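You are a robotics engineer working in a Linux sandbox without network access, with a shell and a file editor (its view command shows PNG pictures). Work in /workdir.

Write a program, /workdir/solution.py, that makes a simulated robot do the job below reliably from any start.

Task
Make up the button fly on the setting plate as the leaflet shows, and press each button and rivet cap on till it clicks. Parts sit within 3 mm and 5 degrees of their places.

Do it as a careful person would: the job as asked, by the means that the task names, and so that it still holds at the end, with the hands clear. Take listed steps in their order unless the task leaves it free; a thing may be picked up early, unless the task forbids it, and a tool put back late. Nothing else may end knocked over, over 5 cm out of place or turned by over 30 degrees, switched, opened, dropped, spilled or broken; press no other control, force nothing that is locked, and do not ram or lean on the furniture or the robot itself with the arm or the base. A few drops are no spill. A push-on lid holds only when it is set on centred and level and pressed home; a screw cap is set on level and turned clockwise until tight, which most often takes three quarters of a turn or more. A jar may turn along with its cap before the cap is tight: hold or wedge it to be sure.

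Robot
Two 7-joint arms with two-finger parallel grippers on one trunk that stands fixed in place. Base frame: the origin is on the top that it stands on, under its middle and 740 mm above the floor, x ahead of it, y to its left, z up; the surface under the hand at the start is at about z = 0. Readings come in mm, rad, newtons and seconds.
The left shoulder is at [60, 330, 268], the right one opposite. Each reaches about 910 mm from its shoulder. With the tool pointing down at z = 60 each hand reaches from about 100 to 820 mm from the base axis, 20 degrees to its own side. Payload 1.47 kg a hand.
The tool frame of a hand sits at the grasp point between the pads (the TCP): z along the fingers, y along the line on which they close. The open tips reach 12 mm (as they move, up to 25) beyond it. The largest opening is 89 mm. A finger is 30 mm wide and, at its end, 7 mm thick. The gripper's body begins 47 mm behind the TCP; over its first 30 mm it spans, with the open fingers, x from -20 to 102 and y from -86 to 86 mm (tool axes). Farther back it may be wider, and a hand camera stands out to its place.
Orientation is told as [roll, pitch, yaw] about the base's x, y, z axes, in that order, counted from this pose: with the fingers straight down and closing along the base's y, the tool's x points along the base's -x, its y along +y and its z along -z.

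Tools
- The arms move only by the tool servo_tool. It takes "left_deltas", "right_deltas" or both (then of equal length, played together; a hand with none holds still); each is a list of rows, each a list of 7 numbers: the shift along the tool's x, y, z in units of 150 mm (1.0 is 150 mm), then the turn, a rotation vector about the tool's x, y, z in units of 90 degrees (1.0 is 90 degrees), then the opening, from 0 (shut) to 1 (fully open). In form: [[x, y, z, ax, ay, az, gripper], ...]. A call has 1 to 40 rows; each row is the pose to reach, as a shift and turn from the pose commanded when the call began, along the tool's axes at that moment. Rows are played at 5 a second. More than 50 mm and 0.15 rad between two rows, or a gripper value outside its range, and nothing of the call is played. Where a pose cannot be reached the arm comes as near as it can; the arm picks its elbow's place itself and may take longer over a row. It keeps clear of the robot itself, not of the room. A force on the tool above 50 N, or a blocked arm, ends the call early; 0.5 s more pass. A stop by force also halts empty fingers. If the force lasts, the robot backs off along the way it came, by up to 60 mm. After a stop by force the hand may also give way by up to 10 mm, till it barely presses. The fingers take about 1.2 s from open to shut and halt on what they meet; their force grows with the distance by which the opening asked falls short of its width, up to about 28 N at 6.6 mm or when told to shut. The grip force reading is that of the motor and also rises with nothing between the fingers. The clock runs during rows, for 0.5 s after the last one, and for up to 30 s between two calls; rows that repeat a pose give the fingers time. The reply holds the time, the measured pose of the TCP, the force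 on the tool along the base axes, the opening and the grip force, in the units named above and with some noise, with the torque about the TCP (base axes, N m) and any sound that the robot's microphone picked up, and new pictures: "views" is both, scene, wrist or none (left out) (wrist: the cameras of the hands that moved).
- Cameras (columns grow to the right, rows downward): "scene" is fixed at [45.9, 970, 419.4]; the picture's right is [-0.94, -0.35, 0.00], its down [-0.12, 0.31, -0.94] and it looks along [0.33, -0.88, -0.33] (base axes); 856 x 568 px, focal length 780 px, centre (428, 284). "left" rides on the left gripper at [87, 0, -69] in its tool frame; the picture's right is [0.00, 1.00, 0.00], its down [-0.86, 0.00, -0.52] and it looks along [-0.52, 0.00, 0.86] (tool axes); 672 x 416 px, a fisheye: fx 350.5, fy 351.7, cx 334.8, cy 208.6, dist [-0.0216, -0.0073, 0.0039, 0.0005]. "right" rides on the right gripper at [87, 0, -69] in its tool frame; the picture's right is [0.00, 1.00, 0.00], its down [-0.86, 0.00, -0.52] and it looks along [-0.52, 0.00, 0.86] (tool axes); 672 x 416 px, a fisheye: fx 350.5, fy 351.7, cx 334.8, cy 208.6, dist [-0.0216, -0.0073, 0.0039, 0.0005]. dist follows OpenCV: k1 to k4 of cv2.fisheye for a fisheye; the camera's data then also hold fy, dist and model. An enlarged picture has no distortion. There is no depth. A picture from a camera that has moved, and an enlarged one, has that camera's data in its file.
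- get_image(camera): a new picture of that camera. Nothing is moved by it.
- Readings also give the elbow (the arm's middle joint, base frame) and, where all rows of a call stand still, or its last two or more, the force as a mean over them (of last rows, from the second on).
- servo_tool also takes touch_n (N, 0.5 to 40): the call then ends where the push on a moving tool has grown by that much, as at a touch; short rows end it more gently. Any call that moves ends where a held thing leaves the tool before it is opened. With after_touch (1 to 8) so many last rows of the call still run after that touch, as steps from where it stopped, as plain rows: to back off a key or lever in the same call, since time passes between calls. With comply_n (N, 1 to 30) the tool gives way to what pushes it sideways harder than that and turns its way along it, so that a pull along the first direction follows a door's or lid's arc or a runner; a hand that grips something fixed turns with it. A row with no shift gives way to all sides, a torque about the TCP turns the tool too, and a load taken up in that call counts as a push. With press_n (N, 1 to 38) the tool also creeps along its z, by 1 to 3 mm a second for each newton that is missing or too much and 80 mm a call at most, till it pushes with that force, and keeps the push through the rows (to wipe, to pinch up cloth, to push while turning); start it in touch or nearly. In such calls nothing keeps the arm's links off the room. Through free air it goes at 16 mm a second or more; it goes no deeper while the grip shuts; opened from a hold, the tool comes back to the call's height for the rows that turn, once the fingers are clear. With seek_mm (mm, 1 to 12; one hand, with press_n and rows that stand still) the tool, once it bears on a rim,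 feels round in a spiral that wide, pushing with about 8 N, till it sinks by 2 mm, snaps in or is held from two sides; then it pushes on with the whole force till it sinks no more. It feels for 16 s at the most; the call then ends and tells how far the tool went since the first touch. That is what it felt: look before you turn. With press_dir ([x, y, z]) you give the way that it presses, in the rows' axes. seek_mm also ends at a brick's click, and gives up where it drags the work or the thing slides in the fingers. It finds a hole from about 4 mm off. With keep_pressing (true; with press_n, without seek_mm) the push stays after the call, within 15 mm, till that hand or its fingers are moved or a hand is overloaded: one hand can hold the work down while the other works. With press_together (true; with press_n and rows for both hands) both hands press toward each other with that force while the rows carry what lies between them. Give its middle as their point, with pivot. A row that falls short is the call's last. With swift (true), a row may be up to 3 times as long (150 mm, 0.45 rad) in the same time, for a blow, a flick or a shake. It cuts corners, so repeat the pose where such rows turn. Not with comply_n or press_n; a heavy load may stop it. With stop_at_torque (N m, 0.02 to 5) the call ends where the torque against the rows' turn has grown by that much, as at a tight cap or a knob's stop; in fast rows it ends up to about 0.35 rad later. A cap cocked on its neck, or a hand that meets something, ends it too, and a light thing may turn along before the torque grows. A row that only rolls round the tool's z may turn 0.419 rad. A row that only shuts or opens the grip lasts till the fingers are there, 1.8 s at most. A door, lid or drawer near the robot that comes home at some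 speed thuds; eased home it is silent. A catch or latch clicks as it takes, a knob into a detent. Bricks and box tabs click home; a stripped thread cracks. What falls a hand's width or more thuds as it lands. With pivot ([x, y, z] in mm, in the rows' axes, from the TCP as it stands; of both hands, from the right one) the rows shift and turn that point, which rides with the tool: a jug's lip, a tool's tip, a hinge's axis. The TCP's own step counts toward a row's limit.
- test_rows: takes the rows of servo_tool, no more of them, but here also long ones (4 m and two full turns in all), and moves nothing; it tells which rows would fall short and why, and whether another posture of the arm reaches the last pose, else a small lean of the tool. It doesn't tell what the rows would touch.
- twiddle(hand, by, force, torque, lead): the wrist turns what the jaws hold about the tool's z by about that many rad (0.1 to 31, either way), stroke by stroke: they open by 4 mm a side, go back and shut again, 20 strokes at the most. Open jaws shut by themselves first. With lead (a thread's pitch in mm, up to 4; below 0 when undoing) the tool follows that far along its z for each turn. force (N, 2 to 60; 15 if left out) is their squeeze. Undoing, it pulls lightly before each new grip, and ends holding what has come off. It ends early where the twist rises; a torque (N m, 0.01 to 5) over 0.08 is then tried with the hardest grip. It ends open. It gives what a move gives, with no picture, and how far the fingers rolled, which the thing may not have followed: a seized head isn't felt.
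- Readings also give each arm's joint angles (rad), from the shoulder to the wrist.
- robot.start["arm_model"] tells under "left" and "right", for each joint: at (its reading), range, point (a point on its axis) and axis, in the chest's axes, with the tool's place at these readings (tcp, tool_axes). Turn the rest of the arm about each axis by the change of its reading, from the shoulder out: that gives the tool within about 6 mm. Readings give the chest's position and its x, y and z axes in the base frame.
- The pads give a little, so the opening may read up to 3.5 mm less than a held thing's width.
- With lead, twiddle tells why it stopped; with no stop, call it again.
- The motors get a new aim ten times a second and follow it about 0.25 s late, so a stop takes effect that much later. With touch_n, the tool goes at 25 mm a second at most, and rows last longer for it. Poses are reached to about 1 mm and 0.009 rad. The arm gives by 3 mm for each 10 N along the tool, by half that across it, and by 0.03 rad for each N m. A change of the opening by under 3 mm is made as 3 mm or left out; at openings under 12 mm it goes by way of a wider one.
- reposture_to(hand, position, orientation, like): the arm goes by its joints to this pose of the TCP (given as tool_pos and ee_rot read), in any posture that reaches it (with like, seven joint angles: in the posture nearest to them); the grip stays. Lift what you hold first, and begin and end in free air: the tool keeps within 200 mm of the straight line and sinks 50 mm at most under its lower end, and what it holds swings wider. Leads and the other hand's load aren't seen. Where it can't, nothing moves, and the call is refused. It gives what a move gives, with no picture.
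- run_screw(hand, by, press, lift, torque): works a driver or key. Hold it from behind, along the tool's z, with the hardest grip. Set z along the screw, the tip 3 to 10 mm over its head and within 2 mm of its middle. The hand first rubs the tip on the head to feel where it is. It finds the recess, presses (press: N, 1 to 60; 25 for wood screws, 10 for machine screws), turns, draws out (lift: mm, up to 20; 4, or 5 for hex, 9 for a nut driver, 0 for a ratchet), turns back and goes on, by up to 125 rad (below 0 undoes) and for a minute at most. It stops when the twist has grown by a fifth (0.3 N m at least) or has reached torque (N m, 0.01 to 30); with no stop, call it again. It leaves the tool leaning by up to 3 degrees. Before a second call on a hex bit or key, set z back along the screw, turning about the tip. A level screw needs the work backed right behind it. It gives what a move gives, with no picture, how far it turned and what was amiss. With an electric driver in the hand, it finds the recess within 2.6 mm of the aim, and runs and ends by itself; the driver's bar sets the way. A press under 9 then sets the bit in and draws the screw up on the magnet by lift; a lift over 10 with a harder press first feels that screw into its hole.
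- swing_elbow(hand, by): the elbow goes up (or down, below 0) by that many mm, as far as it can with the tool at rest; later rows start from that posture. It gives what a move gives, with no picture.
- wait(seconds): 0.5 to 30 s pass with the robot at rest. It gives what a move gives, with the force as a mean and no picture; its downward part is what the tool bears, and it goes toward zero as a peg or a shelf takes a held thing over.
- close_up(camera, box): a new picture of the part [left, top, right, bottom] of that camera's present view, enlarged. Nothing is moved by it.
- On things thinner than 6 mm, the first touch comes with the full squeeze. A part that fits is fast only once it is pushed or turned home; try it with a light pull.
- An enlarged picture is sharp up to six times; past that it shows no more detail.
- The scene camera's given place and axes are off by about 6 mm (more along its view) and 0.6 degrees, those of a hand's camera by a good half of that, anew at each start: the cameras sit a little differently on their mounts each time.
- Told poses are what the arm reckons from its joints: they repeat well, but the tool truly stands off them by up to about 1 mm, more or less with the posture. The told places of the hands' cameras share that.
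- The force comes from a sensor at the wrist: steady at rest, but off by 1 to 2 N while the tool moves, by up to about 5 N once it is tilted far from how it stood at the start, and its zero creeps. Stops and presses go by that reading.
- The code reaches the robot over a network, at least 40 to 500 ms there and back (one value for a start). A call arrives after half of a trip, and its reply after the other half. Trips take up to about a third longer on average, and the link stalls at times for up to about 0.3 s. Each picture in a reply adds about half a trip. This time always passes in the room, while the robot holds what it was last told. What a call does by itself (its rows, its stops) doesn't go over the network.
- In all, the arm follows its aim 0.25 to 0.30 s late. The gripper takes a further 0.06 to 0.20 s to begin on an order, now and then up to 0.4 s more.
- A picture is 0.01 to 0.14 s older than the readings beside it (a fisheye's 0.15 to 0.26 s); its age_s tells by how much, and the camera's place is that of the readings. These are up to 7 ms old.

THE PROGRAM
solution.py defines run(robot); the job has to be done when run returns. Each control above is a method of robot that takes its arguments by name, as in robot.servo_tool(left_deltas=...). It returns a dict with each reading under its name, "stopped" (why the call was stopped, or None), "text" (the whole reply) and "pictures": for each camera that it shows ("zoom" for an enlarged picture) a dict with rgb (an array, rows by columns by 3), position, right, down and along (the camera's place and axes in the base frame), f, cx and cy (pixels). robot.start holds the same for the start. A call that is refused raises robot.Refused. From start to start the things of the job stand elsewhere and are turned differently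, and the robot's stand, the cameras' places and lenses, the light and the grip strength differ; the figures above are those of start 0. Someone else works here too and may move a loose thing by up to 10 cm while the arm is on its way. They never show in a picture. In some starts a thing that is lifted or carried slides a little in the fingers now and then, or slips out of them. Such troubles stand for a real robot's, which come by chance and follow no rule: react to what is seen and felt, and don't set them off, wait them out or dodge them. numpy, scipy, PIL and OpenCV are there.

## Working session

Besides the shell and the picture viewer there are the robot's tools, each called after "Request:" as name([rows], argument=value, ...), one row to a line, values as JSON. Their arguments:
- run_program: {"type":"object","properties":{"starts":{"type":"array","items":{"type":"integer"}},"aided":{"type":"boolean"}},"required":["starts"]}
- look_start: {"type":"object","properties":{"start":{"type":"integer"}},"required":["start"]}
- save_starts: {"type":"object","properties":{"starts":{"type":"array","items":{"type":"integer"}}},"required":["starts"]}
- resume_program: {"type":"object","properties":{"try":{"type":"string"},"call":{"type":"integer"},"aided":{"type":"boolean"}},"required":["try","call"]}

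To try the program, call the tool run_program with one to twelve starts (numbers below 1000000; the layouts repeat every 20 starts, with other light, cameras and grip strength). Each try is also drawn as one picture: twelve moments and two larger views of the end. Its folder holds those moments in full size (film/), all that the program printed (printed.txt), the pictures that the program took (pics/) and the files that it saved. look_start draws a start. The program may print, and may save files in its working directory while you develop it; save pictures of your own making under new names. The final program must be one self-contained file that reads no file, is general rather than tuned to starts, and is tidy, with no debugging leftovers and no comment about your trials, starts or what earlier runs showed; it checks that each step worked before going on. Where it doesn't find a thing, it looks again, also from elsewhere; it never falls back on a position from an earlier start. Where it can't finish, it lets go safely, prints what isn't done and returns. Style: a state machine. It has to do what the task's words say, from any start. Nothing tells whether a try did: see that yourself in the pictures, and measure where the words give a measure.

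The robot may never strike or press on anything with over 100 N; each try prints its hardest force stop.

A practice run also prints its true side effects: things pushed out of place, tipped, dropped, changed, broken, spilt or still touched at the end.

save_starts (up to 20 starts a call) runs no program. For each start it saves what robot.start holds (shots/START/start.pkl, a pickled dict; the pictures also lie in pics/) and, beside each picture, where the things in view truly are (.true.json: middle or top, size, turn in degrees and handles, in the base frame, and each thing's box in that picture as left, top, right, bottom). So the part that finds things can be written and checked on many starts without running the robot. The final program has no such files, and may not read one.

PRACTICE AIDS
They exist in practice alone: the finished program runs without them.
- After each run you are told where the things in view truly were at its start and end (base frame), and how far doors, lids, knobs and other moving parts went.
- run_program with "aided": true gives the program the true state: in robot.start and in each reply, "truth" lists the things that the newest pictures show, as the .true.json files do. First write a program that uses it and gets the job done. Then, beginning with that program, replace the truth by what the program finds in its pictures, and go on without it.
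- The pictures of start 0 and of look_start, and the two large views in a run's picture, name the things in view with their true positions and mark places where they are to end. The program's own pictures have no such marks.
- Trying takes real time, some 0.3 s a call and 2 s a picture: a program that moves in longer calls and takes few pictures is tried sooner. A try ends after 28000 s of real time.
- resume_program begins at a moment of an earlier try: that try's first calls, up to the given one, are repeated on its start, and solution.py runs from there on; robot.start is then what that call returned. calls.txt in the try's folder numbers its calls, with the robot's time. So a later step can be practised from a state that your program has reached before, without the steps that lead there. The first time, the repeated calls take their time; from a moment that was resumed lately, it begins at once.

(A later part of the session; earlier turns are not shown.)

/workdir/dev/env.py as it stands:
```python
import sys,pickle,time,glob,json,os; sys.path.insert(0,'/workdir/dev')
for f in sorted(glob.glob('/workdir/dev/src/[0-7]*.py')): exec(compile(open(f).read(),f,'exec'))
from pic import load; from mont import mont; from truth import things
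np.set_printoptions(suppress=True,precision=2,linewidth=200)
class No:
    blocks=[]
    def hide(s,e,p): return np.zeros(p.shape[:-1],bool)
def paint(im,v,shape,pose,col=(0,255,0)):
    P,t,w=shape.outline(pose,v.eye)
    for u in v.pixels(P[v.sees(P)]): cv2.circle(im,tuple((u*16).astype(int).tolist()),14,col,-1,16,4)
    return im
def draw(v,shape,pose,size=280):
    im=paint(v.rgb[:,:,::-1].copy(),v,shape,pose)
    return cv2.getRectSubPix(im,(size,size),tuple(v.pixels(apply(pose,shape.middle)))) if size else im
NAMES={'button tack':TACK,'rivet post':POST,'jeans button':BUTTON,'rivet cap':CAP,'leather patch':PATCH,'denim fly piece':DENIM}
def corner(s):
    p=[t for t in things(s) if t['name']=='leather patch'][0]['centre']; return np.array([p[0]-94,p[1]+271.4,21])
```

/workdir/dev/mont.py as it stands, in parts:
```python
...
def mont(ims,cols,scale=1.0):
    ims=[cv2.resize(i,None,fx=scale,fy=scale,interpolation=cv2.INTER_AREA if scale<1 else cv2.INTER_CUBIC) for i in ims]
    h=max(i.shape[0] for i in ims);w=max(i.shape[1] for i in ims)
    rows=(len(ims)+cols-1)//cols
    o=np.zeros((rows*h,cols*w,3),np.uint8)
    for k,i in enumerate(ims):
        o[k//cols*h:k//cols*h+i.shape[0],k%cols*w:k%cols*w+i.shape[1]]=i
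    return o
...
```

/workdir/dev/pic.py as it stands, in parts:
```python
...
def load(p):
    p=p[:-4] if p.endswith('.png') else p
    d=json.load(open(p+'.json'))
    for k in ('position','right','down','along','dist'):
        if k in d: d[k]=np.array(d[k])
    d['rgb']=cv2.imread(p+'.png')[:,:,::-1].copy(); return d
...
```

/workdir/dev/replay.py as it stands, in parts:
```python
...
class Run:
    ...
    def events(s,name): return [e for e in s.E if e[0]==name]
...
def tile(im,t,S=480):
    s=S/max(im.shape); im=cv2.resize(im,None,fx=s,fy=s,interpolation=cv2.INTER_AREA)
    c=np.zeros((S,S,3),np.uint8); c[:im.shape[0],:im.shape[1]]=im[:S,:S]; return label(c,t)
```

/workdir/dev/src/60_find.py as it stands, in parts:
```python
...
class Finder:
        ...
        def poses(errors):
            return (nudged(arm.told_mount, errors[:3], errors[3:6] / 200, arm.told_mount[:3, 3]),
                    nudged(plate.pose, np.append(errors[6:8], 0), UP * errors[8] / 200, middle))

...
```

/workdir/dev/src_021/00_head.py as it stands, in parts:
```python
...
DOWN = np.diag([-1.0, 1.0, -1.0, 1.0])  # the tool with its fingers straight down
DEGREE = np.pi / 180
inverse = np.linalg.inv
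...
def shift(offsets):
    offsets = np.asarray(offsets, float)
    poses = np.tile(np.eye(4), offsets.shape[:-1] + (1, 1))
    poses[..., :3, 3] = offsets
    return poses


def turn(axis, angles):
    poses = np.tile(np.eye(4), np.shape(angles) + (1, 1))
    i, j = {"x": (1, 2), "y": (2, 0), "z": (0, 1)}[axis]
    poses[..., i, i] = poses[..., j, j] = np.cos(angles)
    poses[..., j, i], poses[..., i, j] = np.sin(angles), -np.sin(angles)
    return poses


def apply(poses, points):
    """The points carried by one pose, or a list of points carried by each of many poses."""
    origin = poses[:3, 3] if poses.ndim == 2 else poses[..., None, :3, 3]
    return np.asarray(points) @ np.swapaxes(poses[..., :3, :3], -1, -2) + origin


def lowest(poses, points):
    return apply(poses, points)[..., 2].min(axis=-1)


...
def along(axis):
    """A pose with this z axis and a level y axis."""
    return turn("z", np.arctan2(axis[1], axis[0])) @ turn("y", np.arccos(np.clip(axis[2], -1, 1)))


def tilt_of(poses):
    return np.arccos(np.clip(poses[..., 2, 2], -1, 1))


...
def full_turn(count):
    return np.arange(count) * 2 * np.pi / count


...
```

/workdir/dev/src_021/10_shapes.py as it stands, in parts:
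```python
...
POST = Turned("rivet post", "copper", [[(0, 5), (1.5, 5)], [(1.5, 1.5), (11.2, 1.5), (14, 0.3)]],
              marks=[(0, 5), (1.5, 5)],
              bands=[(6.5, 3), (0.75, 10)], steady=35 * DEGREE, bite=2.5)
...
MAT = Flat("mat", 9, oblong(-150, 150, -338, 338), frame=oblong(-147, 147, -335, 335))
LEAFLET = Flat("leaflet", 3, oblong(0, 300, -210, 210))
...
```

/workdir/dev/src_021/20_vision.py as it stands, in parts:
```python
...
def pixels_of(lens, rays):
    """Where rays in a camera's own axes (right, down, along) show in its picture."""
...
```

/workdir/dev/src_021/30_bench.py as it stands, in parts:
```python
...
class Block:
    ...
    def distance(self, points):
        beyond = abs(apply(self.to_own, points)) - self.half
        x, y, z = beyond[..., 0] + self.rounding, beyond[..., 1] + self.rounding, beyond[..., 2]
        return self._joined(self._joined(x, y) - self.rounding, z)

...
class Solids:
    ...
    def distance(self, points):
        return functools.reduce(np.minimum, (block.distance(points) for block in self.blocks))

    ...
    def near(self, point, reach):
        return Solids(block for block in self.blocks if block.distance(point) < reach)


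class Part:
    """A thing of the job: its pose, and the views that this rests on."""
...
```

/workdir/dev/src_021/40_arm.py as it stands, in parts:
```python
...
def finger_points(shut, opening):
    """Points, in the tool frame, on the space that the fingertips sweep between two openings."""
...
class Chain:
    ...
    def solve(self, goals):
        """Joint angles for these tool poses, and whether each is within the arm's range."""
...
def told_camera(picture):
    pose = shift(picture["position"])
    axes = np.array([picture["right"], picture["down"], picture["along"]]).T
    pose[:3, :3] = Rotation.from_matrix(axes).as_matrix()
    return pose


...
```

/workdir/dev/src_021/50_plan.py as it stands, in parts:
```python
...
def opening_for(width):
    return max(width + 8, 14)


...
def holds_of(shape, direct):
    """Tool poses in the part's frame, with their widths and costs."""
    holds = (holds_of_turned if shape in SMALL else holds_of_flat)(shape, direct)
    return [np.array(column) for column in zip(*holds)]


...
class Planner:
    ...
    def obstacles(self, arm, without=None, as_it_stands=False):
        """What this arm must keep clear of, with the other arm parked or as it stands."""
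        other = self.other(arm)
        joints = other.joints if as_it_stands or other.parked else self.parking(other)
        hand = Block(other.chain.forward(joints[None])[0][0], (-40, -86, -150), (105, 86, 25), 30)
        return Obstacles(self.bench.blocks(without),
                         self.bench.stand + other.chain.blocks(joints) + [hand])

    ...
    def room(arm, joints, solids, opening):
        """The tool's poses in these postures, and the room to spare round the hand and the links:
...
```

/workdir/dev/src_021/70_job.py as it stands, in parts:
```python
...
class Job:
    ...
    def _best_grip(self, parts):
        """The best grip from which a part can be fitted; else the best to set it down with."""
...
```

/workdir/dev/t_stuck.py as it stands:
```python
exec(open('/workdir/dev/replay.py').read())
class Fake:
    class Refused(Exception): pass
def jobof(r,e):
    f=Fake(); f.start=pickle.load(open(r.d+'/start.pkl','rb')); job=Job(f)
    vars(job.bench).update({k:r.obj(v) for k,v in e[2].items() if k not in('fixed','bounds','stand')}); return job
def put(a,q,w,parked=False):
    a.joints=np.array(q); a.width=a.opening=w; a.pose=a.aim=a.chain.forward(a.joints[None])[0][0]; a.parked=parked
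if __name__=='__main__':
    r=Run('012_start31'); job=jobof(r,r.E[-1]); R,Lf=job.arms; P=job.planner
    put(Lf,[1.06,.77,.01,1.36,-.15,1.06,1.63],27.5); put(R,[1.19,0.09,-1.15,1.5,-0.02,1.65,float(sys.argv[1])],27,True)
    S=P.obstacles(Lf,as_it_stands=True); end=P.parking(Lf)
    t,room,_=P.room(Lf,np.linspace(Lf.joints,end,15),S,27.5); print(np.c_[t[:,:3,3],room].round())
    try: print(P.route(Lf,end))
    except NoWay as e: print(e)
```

Request:
run_program(starts=[101,102,103,104,105,106,107,108,109,110,111,112])

```text
start 101: the program ran to its end; ended at 868 s after 452 calls; force stops 0; side effects: none; picture: runs/021_start101/film.png
truly, at the start (base frame, mm): button tack middle [245.0, -55.0, 15.0], turned -90.0 degrees; button tack middle [257.0, -90.0, 15.0], turned -90.0 degrees; button tack middle [508.0, -137.0, 15.0], turned 1.0 degrees; button tack middle [275.0, -262.0, 6.0], turned 11.0 degrees; button tack middle [252.0, -228.0, 15.0], turned -134.0 degrees; rivet post middle [405.0, -35.0, 16.0], turned -56.0 degrees; rivet post middle [498.0, -7.0, 16.0], turned -24.0 degrees; denim fly piece middle [400.0, 323.0, 25.0], turned -90.0 degrees; leather patch middle [460.0, -90.0, 23.0], turned 0.0 degrees; jeans button middle [310.0, -50.0, 14.0], turned -90.0 degrees; jeans button middle [325.0, -88.0, 14.0], turned -90.0 degrees; jeans button middle [351.0, -135.0, 14.0], turned 104.0 degrees; jeans button middle [213.0, 29.0, 14.0], turned -95.0 degrees; jeans button middle [310.0, -228.0, 14.0], turned -114.0 degrees; rivet cap middle [473.0, -242.0, 4.0], turned -116.0 degrees; rivet cap middle [390.0, -243.0, 4.0], turned 91.0 degrees
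truly, at the end (base frame, mm): button tack middle [365.0, 142.0, 25.0], turned -78.0 degrees; button tack middle [364.0, 104.0, 25.0], turned -36.0 degrees; button tack middle [364.0, 28.0, 25.0], turned 2.0 degrees; button tack middle [365.0, 65.0, 25.0], turned -7.0 degrees; button tack middle [364.0, 180.0, 25.0], turned -128.0 degrees; rivet post middle [321.0, 180.0, 26.0], turned -54.0 degrees; rivet post middle [278.0, 180.0, 26.0], turned -24.0 degrees; denim fly piece middle [319.0, 103.0, 23.0], turned -90.0 degrees; leather patch middle [299.0, 181.0, 26.0], turned 90.0 degrees; jeans button middle [364.0, 104.0, 30.0], turned -72.0 degrees; jeans button middle [365.0, 142.0, 30.0], turned -41.0 degrees; jeans button middle [365.0, 65.0, 30.0], turned 153.0 degrees; jeans button middle [364.0, 180.0, 30.0], turned -76.0 degrees; jeans button middle [364.0, 28.0, 30.0], turned -34.0 degrees; rivet cap middle [278.0, 180.0, 32.0], turned -46.0 degrees; rivet cap middle [321.0, 180.0, 32.0], turned 151.0 degrees
carry: stopped (left hand): the held thing left the tool; the commanded pose is now the measured one
The button fly is made up.

start 102: the program ran to its end; ended at 740 s after 433 calls; force stops 0; side effects: none; picture: runs/021_start102/film.png
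truly, at the start (base frame, mm): button tack middle [195.0, -5.0, 15.0], turned -90.0 degrees; button tack middle [207.0, -40.0, 15.0], turned -90.0 degrees; button tack middle [326.0, -147.0, 15.0], turned 30.0 degrees; button tack middle [193.0, -190.0, 6.0], turned -36.0 degrees; button tack middle [225.0, -190.0, 6.0], turned -67.0 degrees; rivet post middle [391.0, 64.0, 16.0], turned 15.0 degrees; rivet post middle [326.0, 25.0, 16.0], turned -40.0 degrees; denim fly piece middle [350.0, 373.0, 25.0], turned -90.0 degrees; leather patch middle [410.0, -40.0, 23.0], turned 0.0 degrees; jeans button middle [260.0, 0.0, 14.0], turned -90.0 degrees; jeans button middle [171.0, 88.0, 14.0], turned -62.0 degrees; jeans button middle [324.0, -98.0, 14.0], turned 17.0 degrees; jeans button middle [451.0, -130.0, 14.0], turned 52.0 degrees; jeans button middle [138.0, -56.0, 5.0], turned 79.0 degrees; rivet cap middle [435.0, -184.0, 6.0], turned 180.0 degrees; rivet cap middle [361.0, -171.0, 13.0], turned 127.0 degrees
truly, at the end (base frame, mm): button tack middle [315.0, 192.0, 25.0], turned -51.0 degrees; button tack middle [314.0, 154.0, 25.0], turned -59.0 degrees; button tack middle [315.0, 78.0, 25.0], turned 5.0 degrees; button tack middle [315.0, 116.0, 25.0], turned -26.0 degrees; rivet post middle [270.0, 230.0, 26.0], turned 15.0 degrees; rivet post middle [228.0, 230.0, 26.0], turned -50.0 degrees; denim fly piece middle [270.0, 153.0, 23.0], turned -90.0 degrees; leather patch middle [249.0, 231.0, 26.0], turned -90.0 degrees; jeans button middle [315.0, 230.0, 30.0], turned -20.0 degrees; jeans button middle [314.0, 154.0, 30.0], turned -62.0 degrees; jeans button middle [315.0, 116.0, 30.0], turned 16.0 degrees; jeans button middle [315.0, 192.0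, 30.0], turned 50.0 degrees; jeans button middle [315.0, 78.0, 30.0], turned 126.0 degrees; rivet cap middle [228.0, 230.0, 32.0], turned -138.0 degrees; rivet cap middle [270.0, 230.0, 32.0], turned -163.0 degrees; small blue jeans middle [349.0, 684.0, 30.0], its own corners (two of the hem, then the upper outer ends) [[342.0, 695.0, 2.0], [266.0, 687.0, 6.0], [246.0, 630.0, 16.0], [343.0, 743.0, 61.0]], the middle of its top edge [352.0, 671.0, 37.0], 22% lying open
The button fly is made up.

start 103: the program ran to its end; ended at 753 s after 418 calls; force stops 0; side effects: none; picture: runs/021_start103/film.png
truly, at the start (base frame, mm): button tack middle [195.0, -55.0, 15.0], turned -90.0 degrees; button tack middle [207.0, -90.0, 15.0], turned -90.0 degrees; button tack middle [327.0, -147.0, 15.0], turned -96.0 degrees; button tack middle [91.0, -191.0, 6.0], turned 144.0 degrees; button tack middle [216.0, -198.0, 15.0], turned -105.0 degrees; rivet post middle [381.0, 98.0, 16.0], turned 129.0 degrees; rivet post middle [433.0, -2.0, 16.0], turned 14.0 degrees; denim fly piece middle [350.0, 323.0, 25.0], turned -90.0 degrees; leather patch middle [410.0, -90.0, 23.0], turned 0.0 degrees; jeans button middle [260.0, -50.0, 14.0], turned -90.0 degrees; jeans button middle [437.0, -151.0, 14.0], turned 28.0 degrees; jeans button middle [175.0, -94.0, 14.0], turned 165.0 degrees; jeans button middle [269.0, -125.0, 14.0], turned -170.0 degrees; jeans button middle [413.0, -217.0, 14.0], turned 44.0 degrees; rivet cap middle [297.0, -93.0, 13.0], turned 48.0 degrees; rivet cap middle [365.0, -137.0, 13.0], turned 143.0 degrees
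truly, at the end (base frame, mm): button tack middle [314.0, 104.0, 25.0], turned -61.0 degrees; button tack middle [314.0, 142.0, 25.0], turned -81.0 degrees; button tack middle [315.0, 66.0, 25.0], turned -99.0 degrees; rivet post middle [270.0, 180.0, 26.0], turned 109.0 degrees; rivet post middle [228.0, 180.0, 26.0], turned 13.0 degrees; denim fly piece middle [269.0, 103.0, 23.0], turned -90.0 degrees; leather patch middle [249.0, 180.0, 26.0], turned -89.0 degrees; jeans button middle [315.0, 181.0, 30.0], turned -50.0 degrees; jeans button middle [314.0, 142.0, 30.0], turned 57.0 degrees; jeans button middle [315.0, 29.0, 30.0], turned -155.0 degrees; jeans button middle [315.0, 66.0, 30.0], turned 161.0 degrees; jeans button middle [314.0, 104.0, 30.0], turned 54.0 degrees; rivet cap middle [270.0, 180.0, 32.0], turned 58.0 degrees; rivet cap middle [228.0, 180.0, 33.0], turned -127.0 degrees; small blue jeans middle [349.0, 634.0, 30.0], its own corners (two of the hem, then the upper outer ends) [[342.0, 645.0, 2.0], [266.0, 637.0, 6.0], [246.0, 580.0, 16.0], [343.0, 693.0, 61.0]], the middle of its top edge [352.0, 621.0, 37.0], 22% lying open
The button fly is made up.

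start 104: the program ran to its end; ended at 871 s after 535 calls; force stops 0; side effects: none; picture: runs/021_start104/film.png
truly, at the start (base frame, mm): button tack middle [245.0, -55.0, 15.0], turned -90.0 degrees; button tack middle [257.0, -90.0, 15.0], turned -90.0 degrees; button tack middle [414.0, -194.0, 15.0], turned 19.0 degrees; button tack middle [199.0, -278.0, 6.0], turned -12.0 degrees; button tack middle [270.0, -270.0, 6.0], turned -53.0 degrees; rivet post middle [421.0, 32.0, 16.0], turned 151.0 degrees; rivet post middle [431.0, 69.0, 16.0], turned 11.0 degrees; denim fly piece middle [400.0, 323.0, 25.0], turned -90.0 degrees; leather patch middle [460.0, -90.0, 23.0], turned 0.0 degrees; jeans button middle [310.0, -50.0, 14.0], turned -90.0 degrees; jeans button middle [215.0, 51.0, 14.0], turned -22.0 degrees; jeans button middle [476.0, -191.0, 14.0], turned 101.0 degrees; jeans button middle [352.0, -241.0, 5.0], turned 89.0 degrees; jeans button middle [326.0, -161.0, 14.0], turned -124.0 degrees; rivet cap middle [206.0, 17.0, 6.0], turned 90.0 degrees; rivet cap middle [382.0, -134.0, 13.0], turned -158.0 degrees
truly, at the end (base frame, mm): button tack middle [366.0, 142.0, 25.0], turned -124.0 degrees; button tack middle [364.0, 104.0, 25.0], turned -121.0 degrees; button tack middle [365.0, 181.0, 25.0], turned 18.0 degrees; button tack middle [365.0, 28.0, 25.0], turned -12.0 degrees; button tack middle [365.0, 66.0, 25.0], turned -37.0 degrees; rivet post middle [278.0, 180.0, 26.0], turned 124.0 degrees; rivet post middle [320.0, 180.0, 26.0], turned 19.0 degrees; denim fly piece middle [319.0, 103.0, 23.0], turned -90.0 degrees; leather patch middle [299.0, 180.0, 26.0], turned 89.0 degrees; jeans button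 middle [366.0, 142.0, 30.0], turned -50.0 degrees; jeans button middle [365.0, 181.0, 30.0], turned -2.0 degrees; jeans button middle [365.0, 28.0, 30.0], turned 90.0 degrees; jeans button middle [365.0, 66.0, 30.0], turned 49.0 degrees; jeans button middle [364.0, 104.0, 30.0], turned -75.0 degrees; rivet cap middle [278.0, 180.0, 32.0], turned 59.0 degrees; rivet cap middle [320.0, 180.0, 33.0], turned -108.0 degrees
carry: stopped (left hand): the held thing left the tool; the commanded pose is now the measured one
lower: the denim stops 13.0 mm above its seat
set_down: stopped (left hand): the held thing left the tool; the commanded pose is now the measured one
The button fly is made up.

start 105: the program ran to its end; ended at 947 s after 521 calls; force stops 0; side effects: none; picture: runs/021_start105/film.png
truly, at the start (base frame, mm): button tack middle [195.0, -55.0, 15.0], turned -90.0 degrees; button tack middle [207.0, -90.0, 15.0], turned -90.0 degrees; button tack middle [363.0, -189.0, 15.0], turned 151.0 degrees; button tack middle [55.0, -221.0, 6.0], turned 58.0 degrees; button tack middle [143.0, -134.0, 6.0], turned -34.0 degrees; rivet post middle [305.0, -105.0, 16.0], turned 171.0 degrees; rivet post middle [361.0, -68.0, 16.0], turned 51.0 degrees; denim fly piece middle [349.0, 323.0, 25.0], turned -90.0 degrees; leather patch middle [410.0, -90.0, 23.0], turned 0.0 degrees; jeans button middle [260.0, -50.0, 14.0], turned -90.0 degrees; jeans button middle [246.0, -243.0, 5.0], turned -111.0 degrees; jeans button middle [331.0, -144.0, 14.0], turned 144.0 degrees; jeans button middle [400.0, -135.0, 14.0], turned -108.0 degrees; jeans button middle [322.0, -221.0, 14.0], turned 149.0 degrees; rivet cap middle [411.0,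 -221.0, 13.0], turned -85.0 degrees; rivet cap middle [422.0, -172.0, 13.0], turned -128.0 degrees
truly, at the end (base frame, mm): button tack middle [315.0, 143.0, 25.0], turned -87.0 degrees; button tack middle [315.0, 104.0, 25.0], turned -41.0 degrees; button tack middle [315.0, 180.0, 25.0], turned 120.0 degrees; button tack middle [315.0, 67.0, 25.0], turned 26.0 degrees; rivet post middle [270.0, 181.0, 26.0], turned 151.0 degrees; rivet post middle [228.0, 180.0, 26.0], turned 60.0 degrees; denim fly piece middle [269.0, 103.0, 23.0], turned -90.0 degrees; leather patch middle [249.0, 181.0, 26.0], turned 90.0 degrees; jeans button middle [315.0, 180.0, 30.0], turned -20.0 degrees; jeans button middle [314.0, 28.0, 30.0], turned -161.0 degrees; jeans button middle [315.0, 104.0, 30.0], turned 154.0 degrees; jeans button middle [315.0, 143.0, 30.0], turned -78.0 degrees; jeans button middle [315.0, 67.0, 30.0], turned 149.0 degrees; rivet cap middle [228.0, 180.0, 32.0], turned 25.0 degrees; rivet cap middle [270.0, 181.0, 32.0], turned -58.0 degrees; small blue jeans middle [349.0, 634.0, 30.0], its own corners (two of the hem, then the upper outer ends) [[342.0, 645.0, 2.0], [265.0, 637.0, 6.0], [246.0, 580.0, 16.0], [343.0, 693.0, 61.0]], the middle of its top edge [352.0, 622.0, 37.0], 22% lying open
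check: the tack does not sit right
lower: the tack stops 3.7 mm above its seat
The button fly is made up.

start 106: the program ran to its end; ended at 937 s after 652 calls; force stops 0; side effects: none; picture: runs/021_start106/film.png
truly, at the start (base frame, mm): button tack middle [195.0, -5.0, 15.0], turned -90.0 degrees; button tack middle [207.0, -40.0, 15.0], turned -90.0 degrees; button tack middle [269.0, -174.0, 15.0], turned 10.0 degrees; button tack middle [69.0, -154.0, 6.0], turned 130.0 degrees; button tack middle [123.0, -160.0, 6.0], turned 92.0 degrees; rivet post middle [458.0, 195.0, 16.0], turned 109.0 degrees; rivet post middle [474.0, 13.0, 3.0], turned -103.0 degrees; denim fly piece middle [349.0, 373.0, 25.0], turned -90.0 degrees; leather patch middle [410.0, -40.0, 23.0], turned 0.0 degrees; jeans button middle [260.0, 0.0, 14.0], turned -90.0 degrees; jeans button middle [353.0, -68.0, 14.0], turned 52.0 degrees; jeans button middle [372.0, -111.0, 14.0], turned -98.0 degrees; jeans button middle [424.0, -129.0, 14.0], turned 79.0 degrees; jeans button middle [452.0, -87.0, 14.0], turned -135.0 degrees; rivet cap middle [152.0, -68.0, 4.0], turned -105.0 degrees; rivet cap middle [385.0, -183.0, 6.0], turned -180.0 degrees
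truly, at the end (base frame, mm): button tack middle [314.0, 192.0, 25.0], turned -51.0 degrees; button tack middle [315.0, 154.0, 25.0], turned -60.0 degrees; button tack middle [315.0, 230.0, 25.0], turned 9.0 degrees; button tack middle [315.0, 78.0, 25.0], turned 171.0 degrees; button tack middle [315.0, 116.0, 25.0], turned 91.0 degrees; rivet post middle [269.0, 230.0, 26.0], turned 139.0 degrees; rivet post middle [478.0, 14.0, 3.0], turned -107.0 degrees; denim fly piece middle [349.0, 373.0, 25.0], turned -90.0 degrees; leather patch middle [410.0, -40.0, 23.0], turned 0.0 degrees; jeans button middle [260.0, 0.0, 14.0], turned -90.0 degrees; jeans button middle [353.0, -68.0, 14.0], turned 52.0 degrees; jeans button middle [372.0, -111.0, 14.0], turned -98.0 degrees; jeans button middle [424.0, -129.0, 14.0], turned 79.0 degrees; jeans button middle [452.0, -87.0, 14.0], turned -135.0 degrees; rivet cap middle [152.0, -68.0, 4.0], turned -105.0 degrees; rivet cap middle [385.0, -183.0, 6.0], turned -180.0 degrees
pick: stopped in row 1 (right hand): the held thing left the tool; the commanded pose is now the measured one
study: there is no way to take the rivet post
study: there is no way to take the rivet post
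study: there is no way to take the rivet post
study: there is no way to take the rivet post
study: there is no way to take the rivet post
study: there is no way to take the rivet post
study: there is no way to take the rivet post
study: there is no way to take the rivet post
study: there is no way to take the rivet post
study: there is no way to take the rivet post
study: there is no way to take the rivet post
study: there is no way to take the rivet post
study: there is no way to take the rivet post
Not fitted: 1 x rivet post, 1 x denim, 1 x leather patch, 5 x button, 2 x rivet cap

start 107: the program ran to its end; ended at 745 s after 463 calls; force stops 0; side effects: none; picture: runs/021_start107/film.png
truly, at the start (base frame, mm): button tack middle [195.0, -5.0, 15.0], turned -90.0 degrees; button tack middle [207.0, -40.0, 15.0], turned -90.0 degrees; button tack middle [147.0, -5.0, 3.0], turned 22.0 degrees; button tack middle [109.0, -90.0, 6.0], turned 95.0 degrees; button tack middle [187.0, -194.0, 6.0], turned 134.0 degrees; rivet post middle [423.0, 193.0, 16.0], turned 45.0 degrees; rivet post middle [377.0, 61.0, 16.0], turned -154.0 degrees; denim fly piece middle [349.0, 373.0, 25.0], turned -90.0 degrees; leather patch middle [410.0, -40.0, 23.0], turned 0.0 degrees; jeans button middle [260.0, 0.0, 14.0], turned -90.0 degrees; jeans button middle [438.0, -96.0, 14.0], turned 119.0 degrees; jeans button middle [304.0, -86.0, 14.0], turned 7.0 degrees; jeans button middle [357.0, -179.0, 14.0], turned 96.0 degrees; jeans button middle [378.0, -87.0, 14.0], turned 110.0 degrees; rivet cap middle [385.0, -148.0, 13.0], turned -13.0 degrees; rivet cap middle [151.0, 63.0, 4.0], turned 27.0 degrees
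truly, at the end (base frame, mm): button tack middle [315.0, 192.0, 25.0], turned -50.0 degrees; button tack middle [316.0, 78.0, 25.0], turned -165.0 degrees; button tack middle [315.0, 116.0, 25.0], turned 103.0 degrees; button tack middle [315.0, 154.0, 25.0], turned 174.0 degrees; rivet post middle [228.0, 230.0, 26.0], turned 45.0 degrees; rivet post middle [270.0, 230.0, 26.0], turned -154.0 degrees; denim fly piece middle [269.0, 154.0, 23.0], turned -90.0 degrees; leather patch middle [249.0, 230.0, 26.0], turned -90.0 degrees; jeans button middle [315.0, 154.0, 30.0], turned -120.0 degrees; jeans button middle [315.0, 230.0, 30.0], turned -121.0 degrees; jeans button middle [315.0, 116.0, 30.0], turned 17.0 degrees; jeans button middle [316.0, 78.0, 30.0], turned 106.0 degrees; jeans button middle [315.0, 192.0, 30.0], turned 90.0 degrees; rivet cap middle [270.0, 230.0, 32.0], turned 37.0 degrees; rivet cap middle [228.0, 230.0, 32.0], turned 18.0 degrees; small blue jeans middle [348.0, 684.0, 30.0], its own corners (two of the hem, then the upper outer ends) [[342.0, 695.0, 2.0], [265.0, 687.0, 6.0], [246.0, 630.0, 16.0], [343.0, 743.0, 61.0]], the middle of its top edge [352.0, 672.0, 37.0], 22% lying open
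The button fly is made up.

start 108: the program ran to its end; ended at 663 s after 423 calls; force stops 0; side effects: none; picture: runs/021_start108/film.png
truly, at the start (base frame, mm): button tack middle [195.0, -105.0, 15.0], turned -90.0 degrees; button tack middle [207.0, -140.0, 15.0], turned -90.0 degrees; button tack middle [364.0, -202.0, 15.0], turned -90.0 degrees; button tack middle [218.0, -316.0, 6.0], turned -98.0 degrees; button tack middle [58.0, -225.0, 6.0], turned -61.0 degrees; rivet post middle [421.0, -65.0, 16.0], turned 108.0 degrees; rivet post middle [454.0, -149.0, 16.0], turned 25.0 degrees; denim fly piece middle [349.0, 273.0, 25.0], turned -90.0 degrees; leather patch middle [410.0, -140.0, 23.0], turned 0.0 degrees; jeans button middle [260.0, -100.0, 14.0], turned -90.0 degrees; jeans button middle [301.0, -139.0, 14.0], turned -131.0 degrees; jeans button middle [149.0, -132.0, 5.0], turned -53.0 degrees; jeans button middle [439.0, -224.0, 14.0], turned -111.0 degrees; jeans button middle [300.0, -84.0, 14.0], turned 36.0 degrees; rivet cap middle [166.0, -72.0, 13.0], turned -82.0 degrees; rivet cap middle [357.0, -292.0, 4.0], turned 112.0 degrees
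truly, at the end (base frame, mm): button tack middle [315.0, 92.0, 25.0], turned -80.0 degrees; button tack middle [314.0, 54.0, 25.0], turned -80.0 degrees; button tack middle [315.0, 130.0, 25.0], turned -130.0 degrees; button tack middle [315.0, 16.0, 25.0], turned -140.0 degrees; button tack middle [315.0, -22.0, 25.0], turned -14.0 degrees; rivet post middle [270.0, 130.0, 26.0], turned 58.0 degrees; rivet post middle [228.0, 130.0, 26.0], turned -56.0 degrees; denim fly piece middle [270.0, 52.0, 23.0], turned -90.0 degrees; leather patch middle [249.0, 130.0, 26.0], turned 89.0 degrees; jeans button middle [315.0, 130.0, 30.0], turned -110.0 degrees; jeans button middle [314.0, 54.0, 30.0], turned -91.0 degrees; jeans button middle [315.0, 16.0, 30.0], turned -13.0 degrees; jeans button middle [315.0, -22.0, 30.0], turned -151.0 degrees; jeans button middle [315.0, 92.0, 30.0], turned 66.0 degrees; rivet cap middle [270.0, 130.0, 32.0], turned -123.0 degrees; rivet cap middle [228.0, 130.0, 33.0], turned 170.0 degrees
The button fly is made up.

start 109: the program ran to its end; ended at 820 s after 450 calls; force stops 0; side effects: none; picture: runs/021_start109/film.png
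truly, at the start (base frame, mm): button tack middle [245.0, -55.0, 15.0], turned -90.0 degrees; button tack middle [257.0, -90.0, 15.0], turned -90.0 degrees; button tack middle [469.0, -197.0, 15.0], turned -6.0 degrees; button tack middle [281.0, -265.0, 6.0], turned 58.0 degrees; button tack middle [174.0, -182.0, 6.0], turned -147.0 degrees; rivet post middle [521.0, 217.0, 7.0], turned -114.0 degrees; rivet post middle [472.0, 0.0, 16.0], turned 42.0 degrees; denim fly piece middle [400.0, 323.0, 25.0], turned -90.0 degrees; leather patch middle [460.0, -90.0, 23.0], turned 0.0 degrees; jeans button middle [310.0, -50.0, 14.0], turned -90.0 degrees; jeans button middle [370.0, -165.0, 14.0], turned -151.0 degrees; jeans button middle [376.0, -225.0, 14.0], turned -52.0 degrees; jeans button middle [199.0, -79.0, 7.0], turned 48.0 degrees; jeans button middle [302.0, -148.0, 14.0], turned -119.0 degrees; rivet cap middle [349.0, -26.0, 13.0], turned -168.0 degrees; rivet cap middle [479.0, -142.0, 13.0], turned 28.0 degrees
truly, at the end (base frame, mm): button tack middle [365.0, 142.0, 25.0], turned -80.0 degrees; button tack middle [365.0, 103.0, 25.0], turned -79.0 degrees; button tack middle [366.0, 29.0, 25.0], turned -9.0 degrees; button tack middle [365.0, 180.0, 25.0], turned 39.0 degrees; button tack middle [366.0, 66.0, 25.0], turned -76.0 degrees; rivet post middle [278.0, 180.0, 26.0], turned -145.0 degrees; rivet post middle [320.0, 180.0, 26.0], turned 53.0 degrees; denim fly piece middle [319.0, 103.0, 23.0], turned -90.0 degrees; leather patch middle [300.0, 180.0, 26.0], turned 90.0 degrees; jeans button middle [365.0, 180.0, 30.0], turned -100.0 degrees; jeans button middle [365.0, 103.0, 30.0], turned -101.0 degrees; jeans button middle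 [366.0, 66.0, 30.0], turned -94.0 degrees; jeans button middle [366.0, 29.0, 30.0], turned -41.0 degrees; jeans button middle [365.0, 142.0, 30.0], turned -59.0 degrees; rivet cap middle [278.0, 180.0, 32.0], turned -119.0 degrees; rivet cap middle [320.0, 180.0, 32.0], turned 88.0 degrees
approach: the button is no longer where it was
The button fly is made up.

start 110: the program ran to its end; ended at 791 s after 420 calls; force stops 0; side effects: none; picture: runs/021_start110/film.png
truly, at the start (base frame, mm): button tack middle [245.0, -55.0, 15.0], turned -90.0 degrees; button tack middle [257.0, -90.0, 15.0], turned -90.0 degrees; button tack middle [414.0, -132.0, 15.0], turned 133.0 degrees; button tack middle [216.0, -201.0, 15.0], turned 66.0 degrees; button tack middle [143.0, -133.0, 6.0], turned -10.0 degrees; rivet post middle [445.0, 36.0, 16.0], turned 74.0 degrees; rivet post middle [469.0, -5.0, 16.0], turned -25.0 degrees; denim fly piece middle [399.0, 323.0, 25.0], turned -90.0 degrees; leather patch middle [460.0, -90.0, 23.0], turned 0.0 degrees; jeans button middle [310.0, -50.0, 14.0], turned -90.0 degrees; jeans button middle [349.0, -39.0, 14.0], turned -175.0 degrees; jeans button middle [411.0, -244.0, 5.0], turned 174.0 degrees; jeans button middle [457.0, -142.0, 14.0], turned -68.0 degrees; jeans button middle [186.0, -106.0, 5.0], turned 75.0 degrees; rivet cap middle [425.0, -189.0, 13.0], turned 38.0 degrees; rivet cap middle [325.0, -220.0, 13.0], turned 148.0 degrees
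truly, at the end (base frame, mm): button tack middle [365.0, 142.0, 25.0], turned -79.0 degrees; button tack middle [365.0, 104.0, 25.0], turned -38.0 degrees; button tack middle [365.0, 28.0, 25.0], turned 112.0 degrees; button tack middle [364.0, 180.0, 25.0], turned 74.0 degrees; button tack middle [365.0, 66.0, 25.0], turned 0.0 degrees; rivet post middle [320.0, 180.0, 26.0], turned 44.0 degrees; rivet post middle [278.0, 180.0, 26.0], turned -75.0 degrees; denim fly piece middle [320.0, 103.0, 23.0], turned -90.0 degrees; leather patch middle [299.0, 180.0, 26.0], turned 91.0 degrees; jeans button middle [364.0, 180.0, 30.0], turned -100.0 degrees; jeans button middle [365.0, 142.0, 30.0], turned -144.0 degrees; jeans button middle [365.0, 66.0, 30.0], turned -137.0 degrees; jeans button middle [365.0, 104.0, 30.0], turned -98.0 degrees; jeans button middle [365.0, 28.0, 30.0], turned 157.0 degrees; rivet cap middle [278.0, 180.0, 32.0], turned 128.0 degrees; rivet cap middle [320.0, 180.0, 32.0], turned 137.0 degrees
The button fly is made up.

start 111: the program ran to its end; ended at 996 s after 627 calls; force stops 0; side effects: none; picture: runs/021_start111/film.png
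truly, at the start (base frame, mm): button tack middle [245.0, -55.0, 15.0], turned -90.0 degrees; button tack middle [257.0, -90.0, 15.0], turned -90.0 degrees; button tack middle [333.0, -135.0, 15.0], turned -32.0 degrees; button tack middle [270.0, -312.0, 6.0], turned -154.0 degrees; button tack middle [273.0, -345.0, 6.0], turned 67.0 degrees; rivet post middle [419.0, 204.0, 16.0], turned -62.0 degrees; rivet post middle [450.0, 111.0, 16.0], turned -28.0 degrees; denim fly piece middle [399.0, 323.0, 25.0], turned -90.0 degrees; leather patch middle [460.0, -90.0, 23.0], turned 0.0 degrees; jeans button middle [310.0, -50.0, 14.0], turned -90.0 degrees; jeans button middle [433.0, -170.0, 14.0], turned 150.0 degrees; jeans button middle [491.0, -214.0, 14.0], turned 45.0 degrees; jeans button middle [395.0, -212.0, 14.0], turned 106.0 degrees; jeans button middle [517.0, -130.0, 7.0], turned 132.0 degrees; rivet cap middle [519.0, -170.0, 6.0], turned -87.0 degrees; rivet cap middle [437.0, -242.0, 4.0], turned 85.0 degrees
truly, at the end (base frame, mm): button tack middle [365.0, 143.0, 25.0], turned -81.0 degrees; button tack middle [364.0, 105.0, 25.0], turned -80.0 degrees; button tack middle [365.0, 180.0, 25.0], turned -2.0 degrees; button tack middle [365.0, 66.0, 25.0], turned -56.0 degrees; button tack middle [364.0, 28.0, 25.0], turned 15.0 degrees; rivet post middle [278.0, 180.0, 26.0], turned -84.0 degrees; rivet post middle [320.0, 181.0, 26.0], turned -58.0 degrees; denim fly piece middle [319.0, 103.0, 23.0], turned -90.0 degrees; leather patch middle [299.0, 181.0, 26.0], turned 91.0 degrees; jeans button middle [365.0, 180.0, 30.0], turned -100.0 degrees; jeans button middle [365.0, 143.0, 30.0], turned -150.0 degrees; jeans button middle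 [365.0, 66.0, 30.0], turned 65.0 degrees; jeans button middle [364.0, 105.0, 30.0], turned 156.0 degrees; jeans button middle [364.0, 28.0, 30.0], turned -169.0 degrees; rivet cap middle [278.0, 180.0, 32.0], turned 174.0 degrees; rivet cap middle [320.0, 180.0, 32.0], turned 155.0 degrees
choose: no tack has been found
The button fly is made up.

start 112: the program ran to its end; ended at 666 s after 410 calls; force stops 0; side effects: none; picture: runs/021_start112/film.png
truly, at the start (base frame, mm): button tack middle [195.0, -5.0, 15.0], turned -90.0 degrees; button tack middle [207.0, -40.0, 15.0], turned -90.0 degrees; button tack middle [283.0, -33.0, 15.0], turned 57.0 degrees; button tack middle [137.0, -161.0, 6.0], turned 19.0 degrees; button tack middle [223.0, -261.0, 6.0], turned -157.0 degrees; rivet post middle [429.0, 36.0, 16.0], turned -24.0 degrees; rivet post middle [392.0, 200.0, 16.0], turned 62.0 degrees; denim fly piece middle [349.0, 373.0, 25.0], turned -90.0 degrees; leather patch middle [410.0, -40.0, 23.0], turned 0.0 degrees; jeans button middle [260.0, 0.0, 14.0], turned -90.0 degrees; jeans button middle [309.0, -164.0, 14.0], turned -12.0 degrees; jeans button middle [346.0, -149.0, 14.0], turned 121.0 degrees; jeans button middle [447.0, -156.0, 14.0], turned -37.0 degrees; jeans button middle [303.0, -119.0, 14.0], turned 50.0 degrees; rivet cap middle [437.0, -99.0, 13.0], turned -46.0 degrees; rivet cap middle [301.0, -75.0, 13.0], turned 117.0 degrees
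truly, at the end (base frame, mm): button tack middle [315.0, 154.0, 25.0], turned -59.0 degrees; button tack middle [315.0, 116.0, 25.0], turned -70.0 degrees; button tack middle [315.0, 192.0, 25.0], turned 84.0 degrees; button tack middle [315.0, 78.0, 25.0], turned 77.0 degrees; button tack middle [315.0, 231.0, 25.0], turned -157.0 degrees; rivet post middle [269.0, 230.0, 26.0], turned -23.0 degrees; rivet post middle [228.0, 231.0, 26.0], turned 64.0 degrees; denim fly piece middle [269.0, 153.0, 23.0], turned -90.0 degrees; leather patch middle [248.0, 230.0, 26.0], turned -90.0 degrees; jeans button middle [315.0, 231.0, 30.0], turned -50.0 degrees; jeans button middle [315.0, 78.0, 30.0], turned -2.0 degrees; jeans button middle [315.0, 154.0, 30.0], turned 91.0 degrees; jeans button middle [315.0, 192.0, 30.0], turned -37.0 degrees; jeans button middle [315.0, 116.0, 30.0], turned 50.0 degrees; rivet cap middle [227.0, 231.0, 33.0], turned -36.0 degrees; rivet cap middle [269.0, 230.0, 32.0], turned 117.0 degrees
The button fly is made up.
```

```bash
cd /workdir/runs/021_start106; grep -n -i 'left the tool' calls.txt | head -3; sed -n 1,3p calls.txt | cut -c1-200; ls pics | tail -3; cd /workdir/dev; cat > t_106.py <<'E'
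exec(open('/workdir/dev/replay.py').read())
out=[]
for f in sorted(glob.glob('/workdir/runs/021_start106/pics/*zoom*.json')):
    if 'true' in f: continue
    j=json.load(open(f)); cam=told_camera(j); im=cv2.imread(f[:-5]+'.png')
    u=pixels_of(j,apply(inverse(cam),np.array([476,14,3.])))
    if abs(u/im.shape[1::-1]-.5).max()<.25: out.append(tile(im,os.path.basename(f),300)); print(os.path.basename(f),cam[:3,3].round())
    if len(out)==10: break
cv2.imwrite('m1.png',mont(out,5))
E
python t_106.py
```

```text
1 2.0 s servo_tool
2 4.0 s servo_tool
3 6.8 s reposture_to
700_zoom.png
703_zoom.json
703_zoom.png
065_zoom.json [241. 156. 324.]
073_zoom.json [361. 135. 313.]
102_zoom.json [406. -42. 177.]
133_zoom.json [ 502. -120.  304.]
321_zoom.json [516.  86. 169.]
325_zoom.json [524.  15. 168.]
351_zoom.json [528.  44. 320.]
354_zoom.json [500. -65. 169.]
377_zoom.json [508.   7. 324.]
381_zoom.json [437. -56. 172.]
```

View /workdir/dev/m1.png

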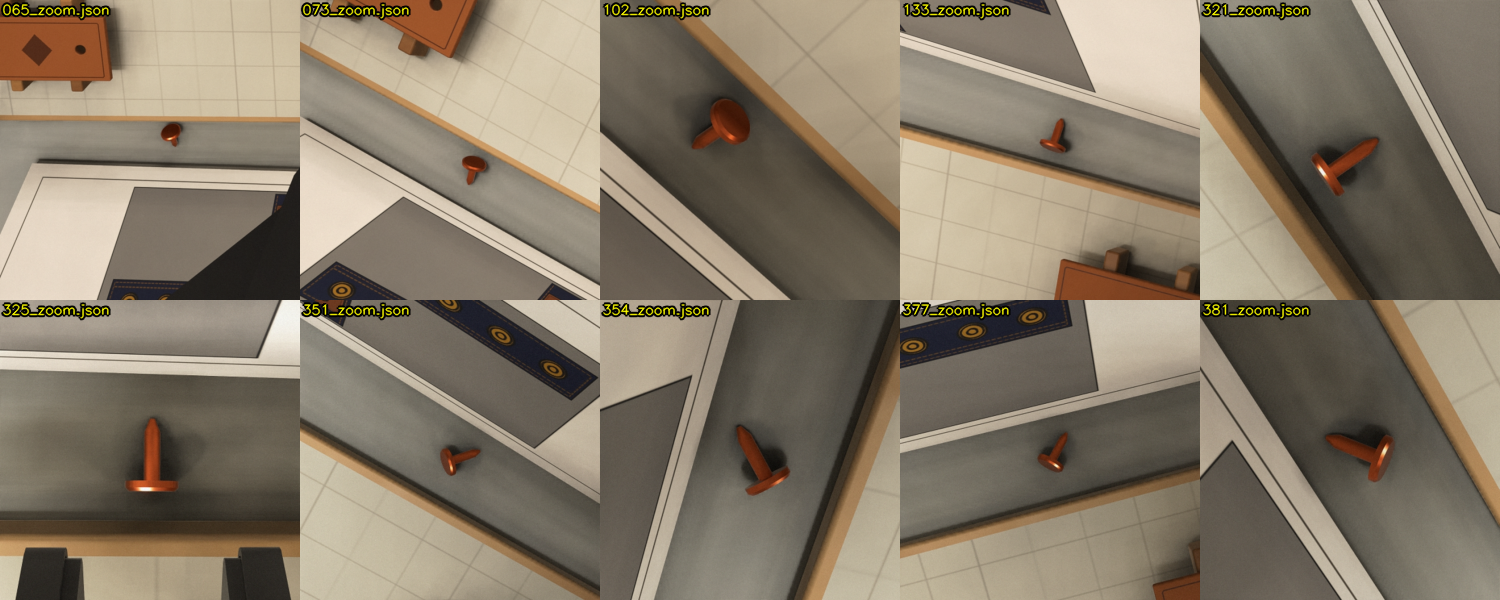

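```bash
cd /workdir/dev; grep -E '_best_grip.*post\[4[67]' ../runs/017_start86/log.txt ../runs/016_start86/log.txt | cut -c8-260 | head -8; cat > t_gut.py <<'E'
exec(open('/workdir/dev/t_stuck.py').read().split("if __name__")[0])
R=Run('017_start86'); e=[e for e in R.events('_best_grip') if e[1][0][0][1]=='rivet post'][0]
job=jobof(R,e); b=job.bench; b.loose=[p for p in b.loose if p.shape is not POST]; job.seat=job.seats[5]
print('mat',apply(b.mat.pose,MAT.corners)[1:3].ravel(),'leaflet',apply(b.leaflet.pose,LEAFLET.corners)[[0,3]].ravel())
L=b.leaflet.pose
for dl in (0,-4):
 b.leaflet.pose=shift((dl,0,0))@L
 for x in (474,478,483,488):
  row=[]
  for yaw in (0,8,20,45,70,90,135,160,180):
    pose=turn('z',yaw*DEGREE)@turn('y',110.6*DEGREE)@shift(-POST.middle); pose=shift((x,14,-lowest(pose,POST.cloud)))@pose
    part=Part(POST,pose); g=job._best_grip([part]); row.append('%s w%2d l%2.0f c%2.0f'%(g.arm.side[0],g.width,tilt_of(g.pose@DOWN)/DEGREE,g.cost) if g else '     -       ')
  print(dl,x,' | '.join(row),flush=True)
E
timeout 560 python t_gut.py
```

```text
/017_start86/log.txt: 612.0      _best_grip [[rivet post[474.1   14.05   2.98]/112 rivet post[457.84 195.52  16.  ]/0]] -> grip(right rivet post[457.84 195.52  16.  ]/0 direct=True w=3 cost=5.1 lean=0 inhand=[ 9.    0.   28.55] z[ 0. -0. -1.]) (0.2s)
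/017_start86/log.txt: 646.7      _best_grip [[rivet post[474.1   14.05   2.98]/112]] -> grip(right rivet post[474.1   14.05   2.98]/112 direct=False w=10 cost=46.0 lean=13 inhand=[-9.61 -0.   22.16] z[ 0.819 -0.     0.574]) (1.0s)
/017_start86/log.txt: 651.9      _best_grip [[rivet post[474.1   13.12   3.  ]/113]] -> grip(right rivet post[474.1   13.12   3.  ]/113 direct=False w=10 cost=46.6 lean=12 inhand=[-9.61  0.   22.16] z[0.819 0.    0.574]) (0.7s)
/017_start86/log.txt: 657.1      _best_grip [[rivet post[474.3   13.13   3.08]/114]] -> grip(right rivet post[474.3   13.13   3.08]/114 direct=False w=10 cost=45.9 lean=16 inhand=[-9.57  0.   22.11] z[ 0.766 -0.     0.643]) (0.5s)
/016_start86/log.txt: 475.1      _best_grip [[rivet post[474.06  14.5    3.23]/106 rivet post[457.67 195.41  16.  ]/0]] -> grip(right rivet post[457.67 195.41  16.  ]/0 direct=True w=3 cost=5.1 lean=0 inhand=[ 9.   -0.   28.55] z[-0.  0. -1.]) (0.2s)
/016_start86/log.txt: 507.0      _best_grip [[rivet post[474.06  14.5    3.23]/106]] -> grip(right rivet post[474.06  14.5    3.23]/106 direct=False w=10 cost=48.2 lean=19 inhand=[-9.61 -0.   22.16] z[ 0.819 -0.     0.574]) (0.9s)
/016_start86/log.txt: 512.9      _best_grip [[rivet post[474.42  13.42   2.96]/112]] -> grip(right rivet post[474.42  13.42   2.96]/112 direct=False w=10 cost=47.7 lean=18 inhand=[-9.57  0.   22.11] z[0.766 0.    0.643]) (0.4s)
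/016_start86/log.txt: 519.4      _best_grip [[rivet post[474.87  13.28   3.  ]/109]] -> grip(right rivet post[474.87  13.28   3.  ]/109 direct=False w=10 cost=46.9 lean=21 inhand=[-11.07  -0.    22.11] z[ 0.766 -0.     0.643]) (0.4s)
mat [ 459.15 -176.75    9.04  458.97  499.25    8.96] leaflet [487.61 -63.99   2.   499.45 355.84   2.  ]
0 474 r w10 l14 c46 | r w10 l24 c49 |      -        |      -        |      -        |      -        |      -        |      -        |      -       
0 478 r w10 l24 c51 | r w10 l34 c52 |      -        |      -        |      -        |      -        |      -        |      -        |      -       
0 483      -        |      -        |      -        |      -        |      -        |      -        |      -        |      -        |      -       
0 488      -        |      -        |      -        |      -        |      -        |      -        |      -        |      -        |      -       
-4 474 r w10 l24 c51 | r w10 l34 c54 |      -        |      -        |      -        |      -        |      -        |      -        |      -       
-4 478      -        |      -        |      -        |      -        |      -        |      -        |      -        |      -        |      -       
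-4 483      -        |      -        |      -        |      -        |      -        |      -        |      -        |      -        |      -       
-4 488      -        |      -        |      -        |      -        |      -        |      -        |      -        |      -        |      -       
```

```bash
cd /workdir/dev; cat > t_gut2.py <<'E'
exec(open('/workdir/dev/t_gut.py').read().split("L=b.leaf")[0])
P=job.planner
for x,yaw in ((483,0),(474,90),(478,90),(474,45),(474,180),(474,20)):
    pose=turn('z',yaw*DEGREE)@turn('y',110.6*DEGREE)@shift(-POST.middle); pose=shift((x,14,-lowest(pose,POST.cloud)))@pose; part=Part(POST,pose)
    holds,widths,costs=holds_of(POST,False)
    frames=shift(pose[:3,3])@along(pose[:3,2])@turn('z',full_turn(72)); poses=(frames[:,None]@holds).reshape(-1,4,4); W=np.tile(widths,72)
    lean,roll=tilt_of(poses@DOWN),abs(poses[:,2,1]); keep=(lean<60*DEGREE)&(roll<.6); poses,W,lean,roll=poses[keep],W[keep],lean[keep],roll[keep]
    S=P.obstacles(job.arms[0],part); near=S.near(part.middle,50)
    for w in (3,10):
      for op in (opening_for(w),w+4.5):
        k=np.flatnonzero(W==w); f=finger_points(w,op); gaps=np.concatenate([near.distance(apply(poses[c],f)).min(1) for c in np.array_split(k,50)]); k=k[gaps>.4]
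        t=''
        if len(k):
          for arm in job.arms:
            j,ok=arm.chain.solve(poses[k]); room=P.room(arm,j,P.obstacles(arm,part),op)[1]; g=ok&(room>0)
            t+=' | %s ik %d room %d narrow %d'%(arm.side,ok.sum(),g.sum(),(g&(lean[k]<50*DEGREE)&(roll[k]<.35)).sum())
        print(x,yaw,'w',w,'op',op,'n',len(k),'maxgap %.1f'%gaps.max(),t,flush=True)
E
timeout 560 python t_gut2.py
```

```text
mat [ 459.15 -176.75    9.04  458.97  499.25    8.96] leaflet [487.61 -63.99   2.   499.45 355.84   2.  ]
483 0 w 3 op 14 n 0 maxgap -11.5 
483 0 w 3 op 7.5 n 0 maxgap -11.4 
483 0 w 10 op 18 n 122 maxgap 1.8  | right ik 102 room 21 narrow 10 | left ik 112 room 21 narrow 10
483 0 w 10 op 14.5 n 160 maxgap 1.8  | right ik 132 room 31 narrow 18 | left ik 144 room 31 narrow 18
474 90 w 3 op 14 n 0 maxgap 0.0 
474 90 w 3 op 7.5 n 0 maxgap 0.2 
474 90 w 10 op 18 n 0 maxgap -1.1 
474 90 w 10 op 14.5 n 484 maxgap 0.7  | right ik 482 room 0 narrow 0 | left ik 482 room 0 narrow 0
478 90 w 3 op 14 n 0 maxgap -0.9 
478 90 w 3 op 7.5 n 0 maxgap 0.2 
478 90 w 10 op 18 n 0 maxgap -1.6 
478 90 w 10 op 14.5 n 0 maxgap -0.9 
474 45 w 3 op 14 n 0 maxgap -7.4 
474 45 w 3 op 7.5 n 0 maxgap -5.6 
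474 45 w 10 op 18 n 0 maxgap -1.2 
474 45 w 10 op 14.5 n 0 maxgap -0.6 
474 180 w 3 op 14 n 0 maxgap -3.7 
474 180 w 3 op 7.5 n 0 maxgap -3.5 
474 180 w 10 op 18 n 120 maxgap 1.9  | right ik 90 room 12 narrow 2 | left ik 98 room 12 narrow 2
474 180 w 10 op 14.5 n 158 maxgap 1.9  | right ik 116 room 16 narrow 2 | left ik 128 room 16 narrow 2
474 20 w 3 op 14 n 0 maxgap -8.9 
474 20 w 3 op 7.5 n 0 maxgap -8.7 
474 20 w 10 op 18 n 0 maxgap 0.4 
474 20 w 10 op 14.5 n 8 maxgap 0.5  | right ik 4 room 4 narrow 4 | left ik 8 room 4 narrow 4
```

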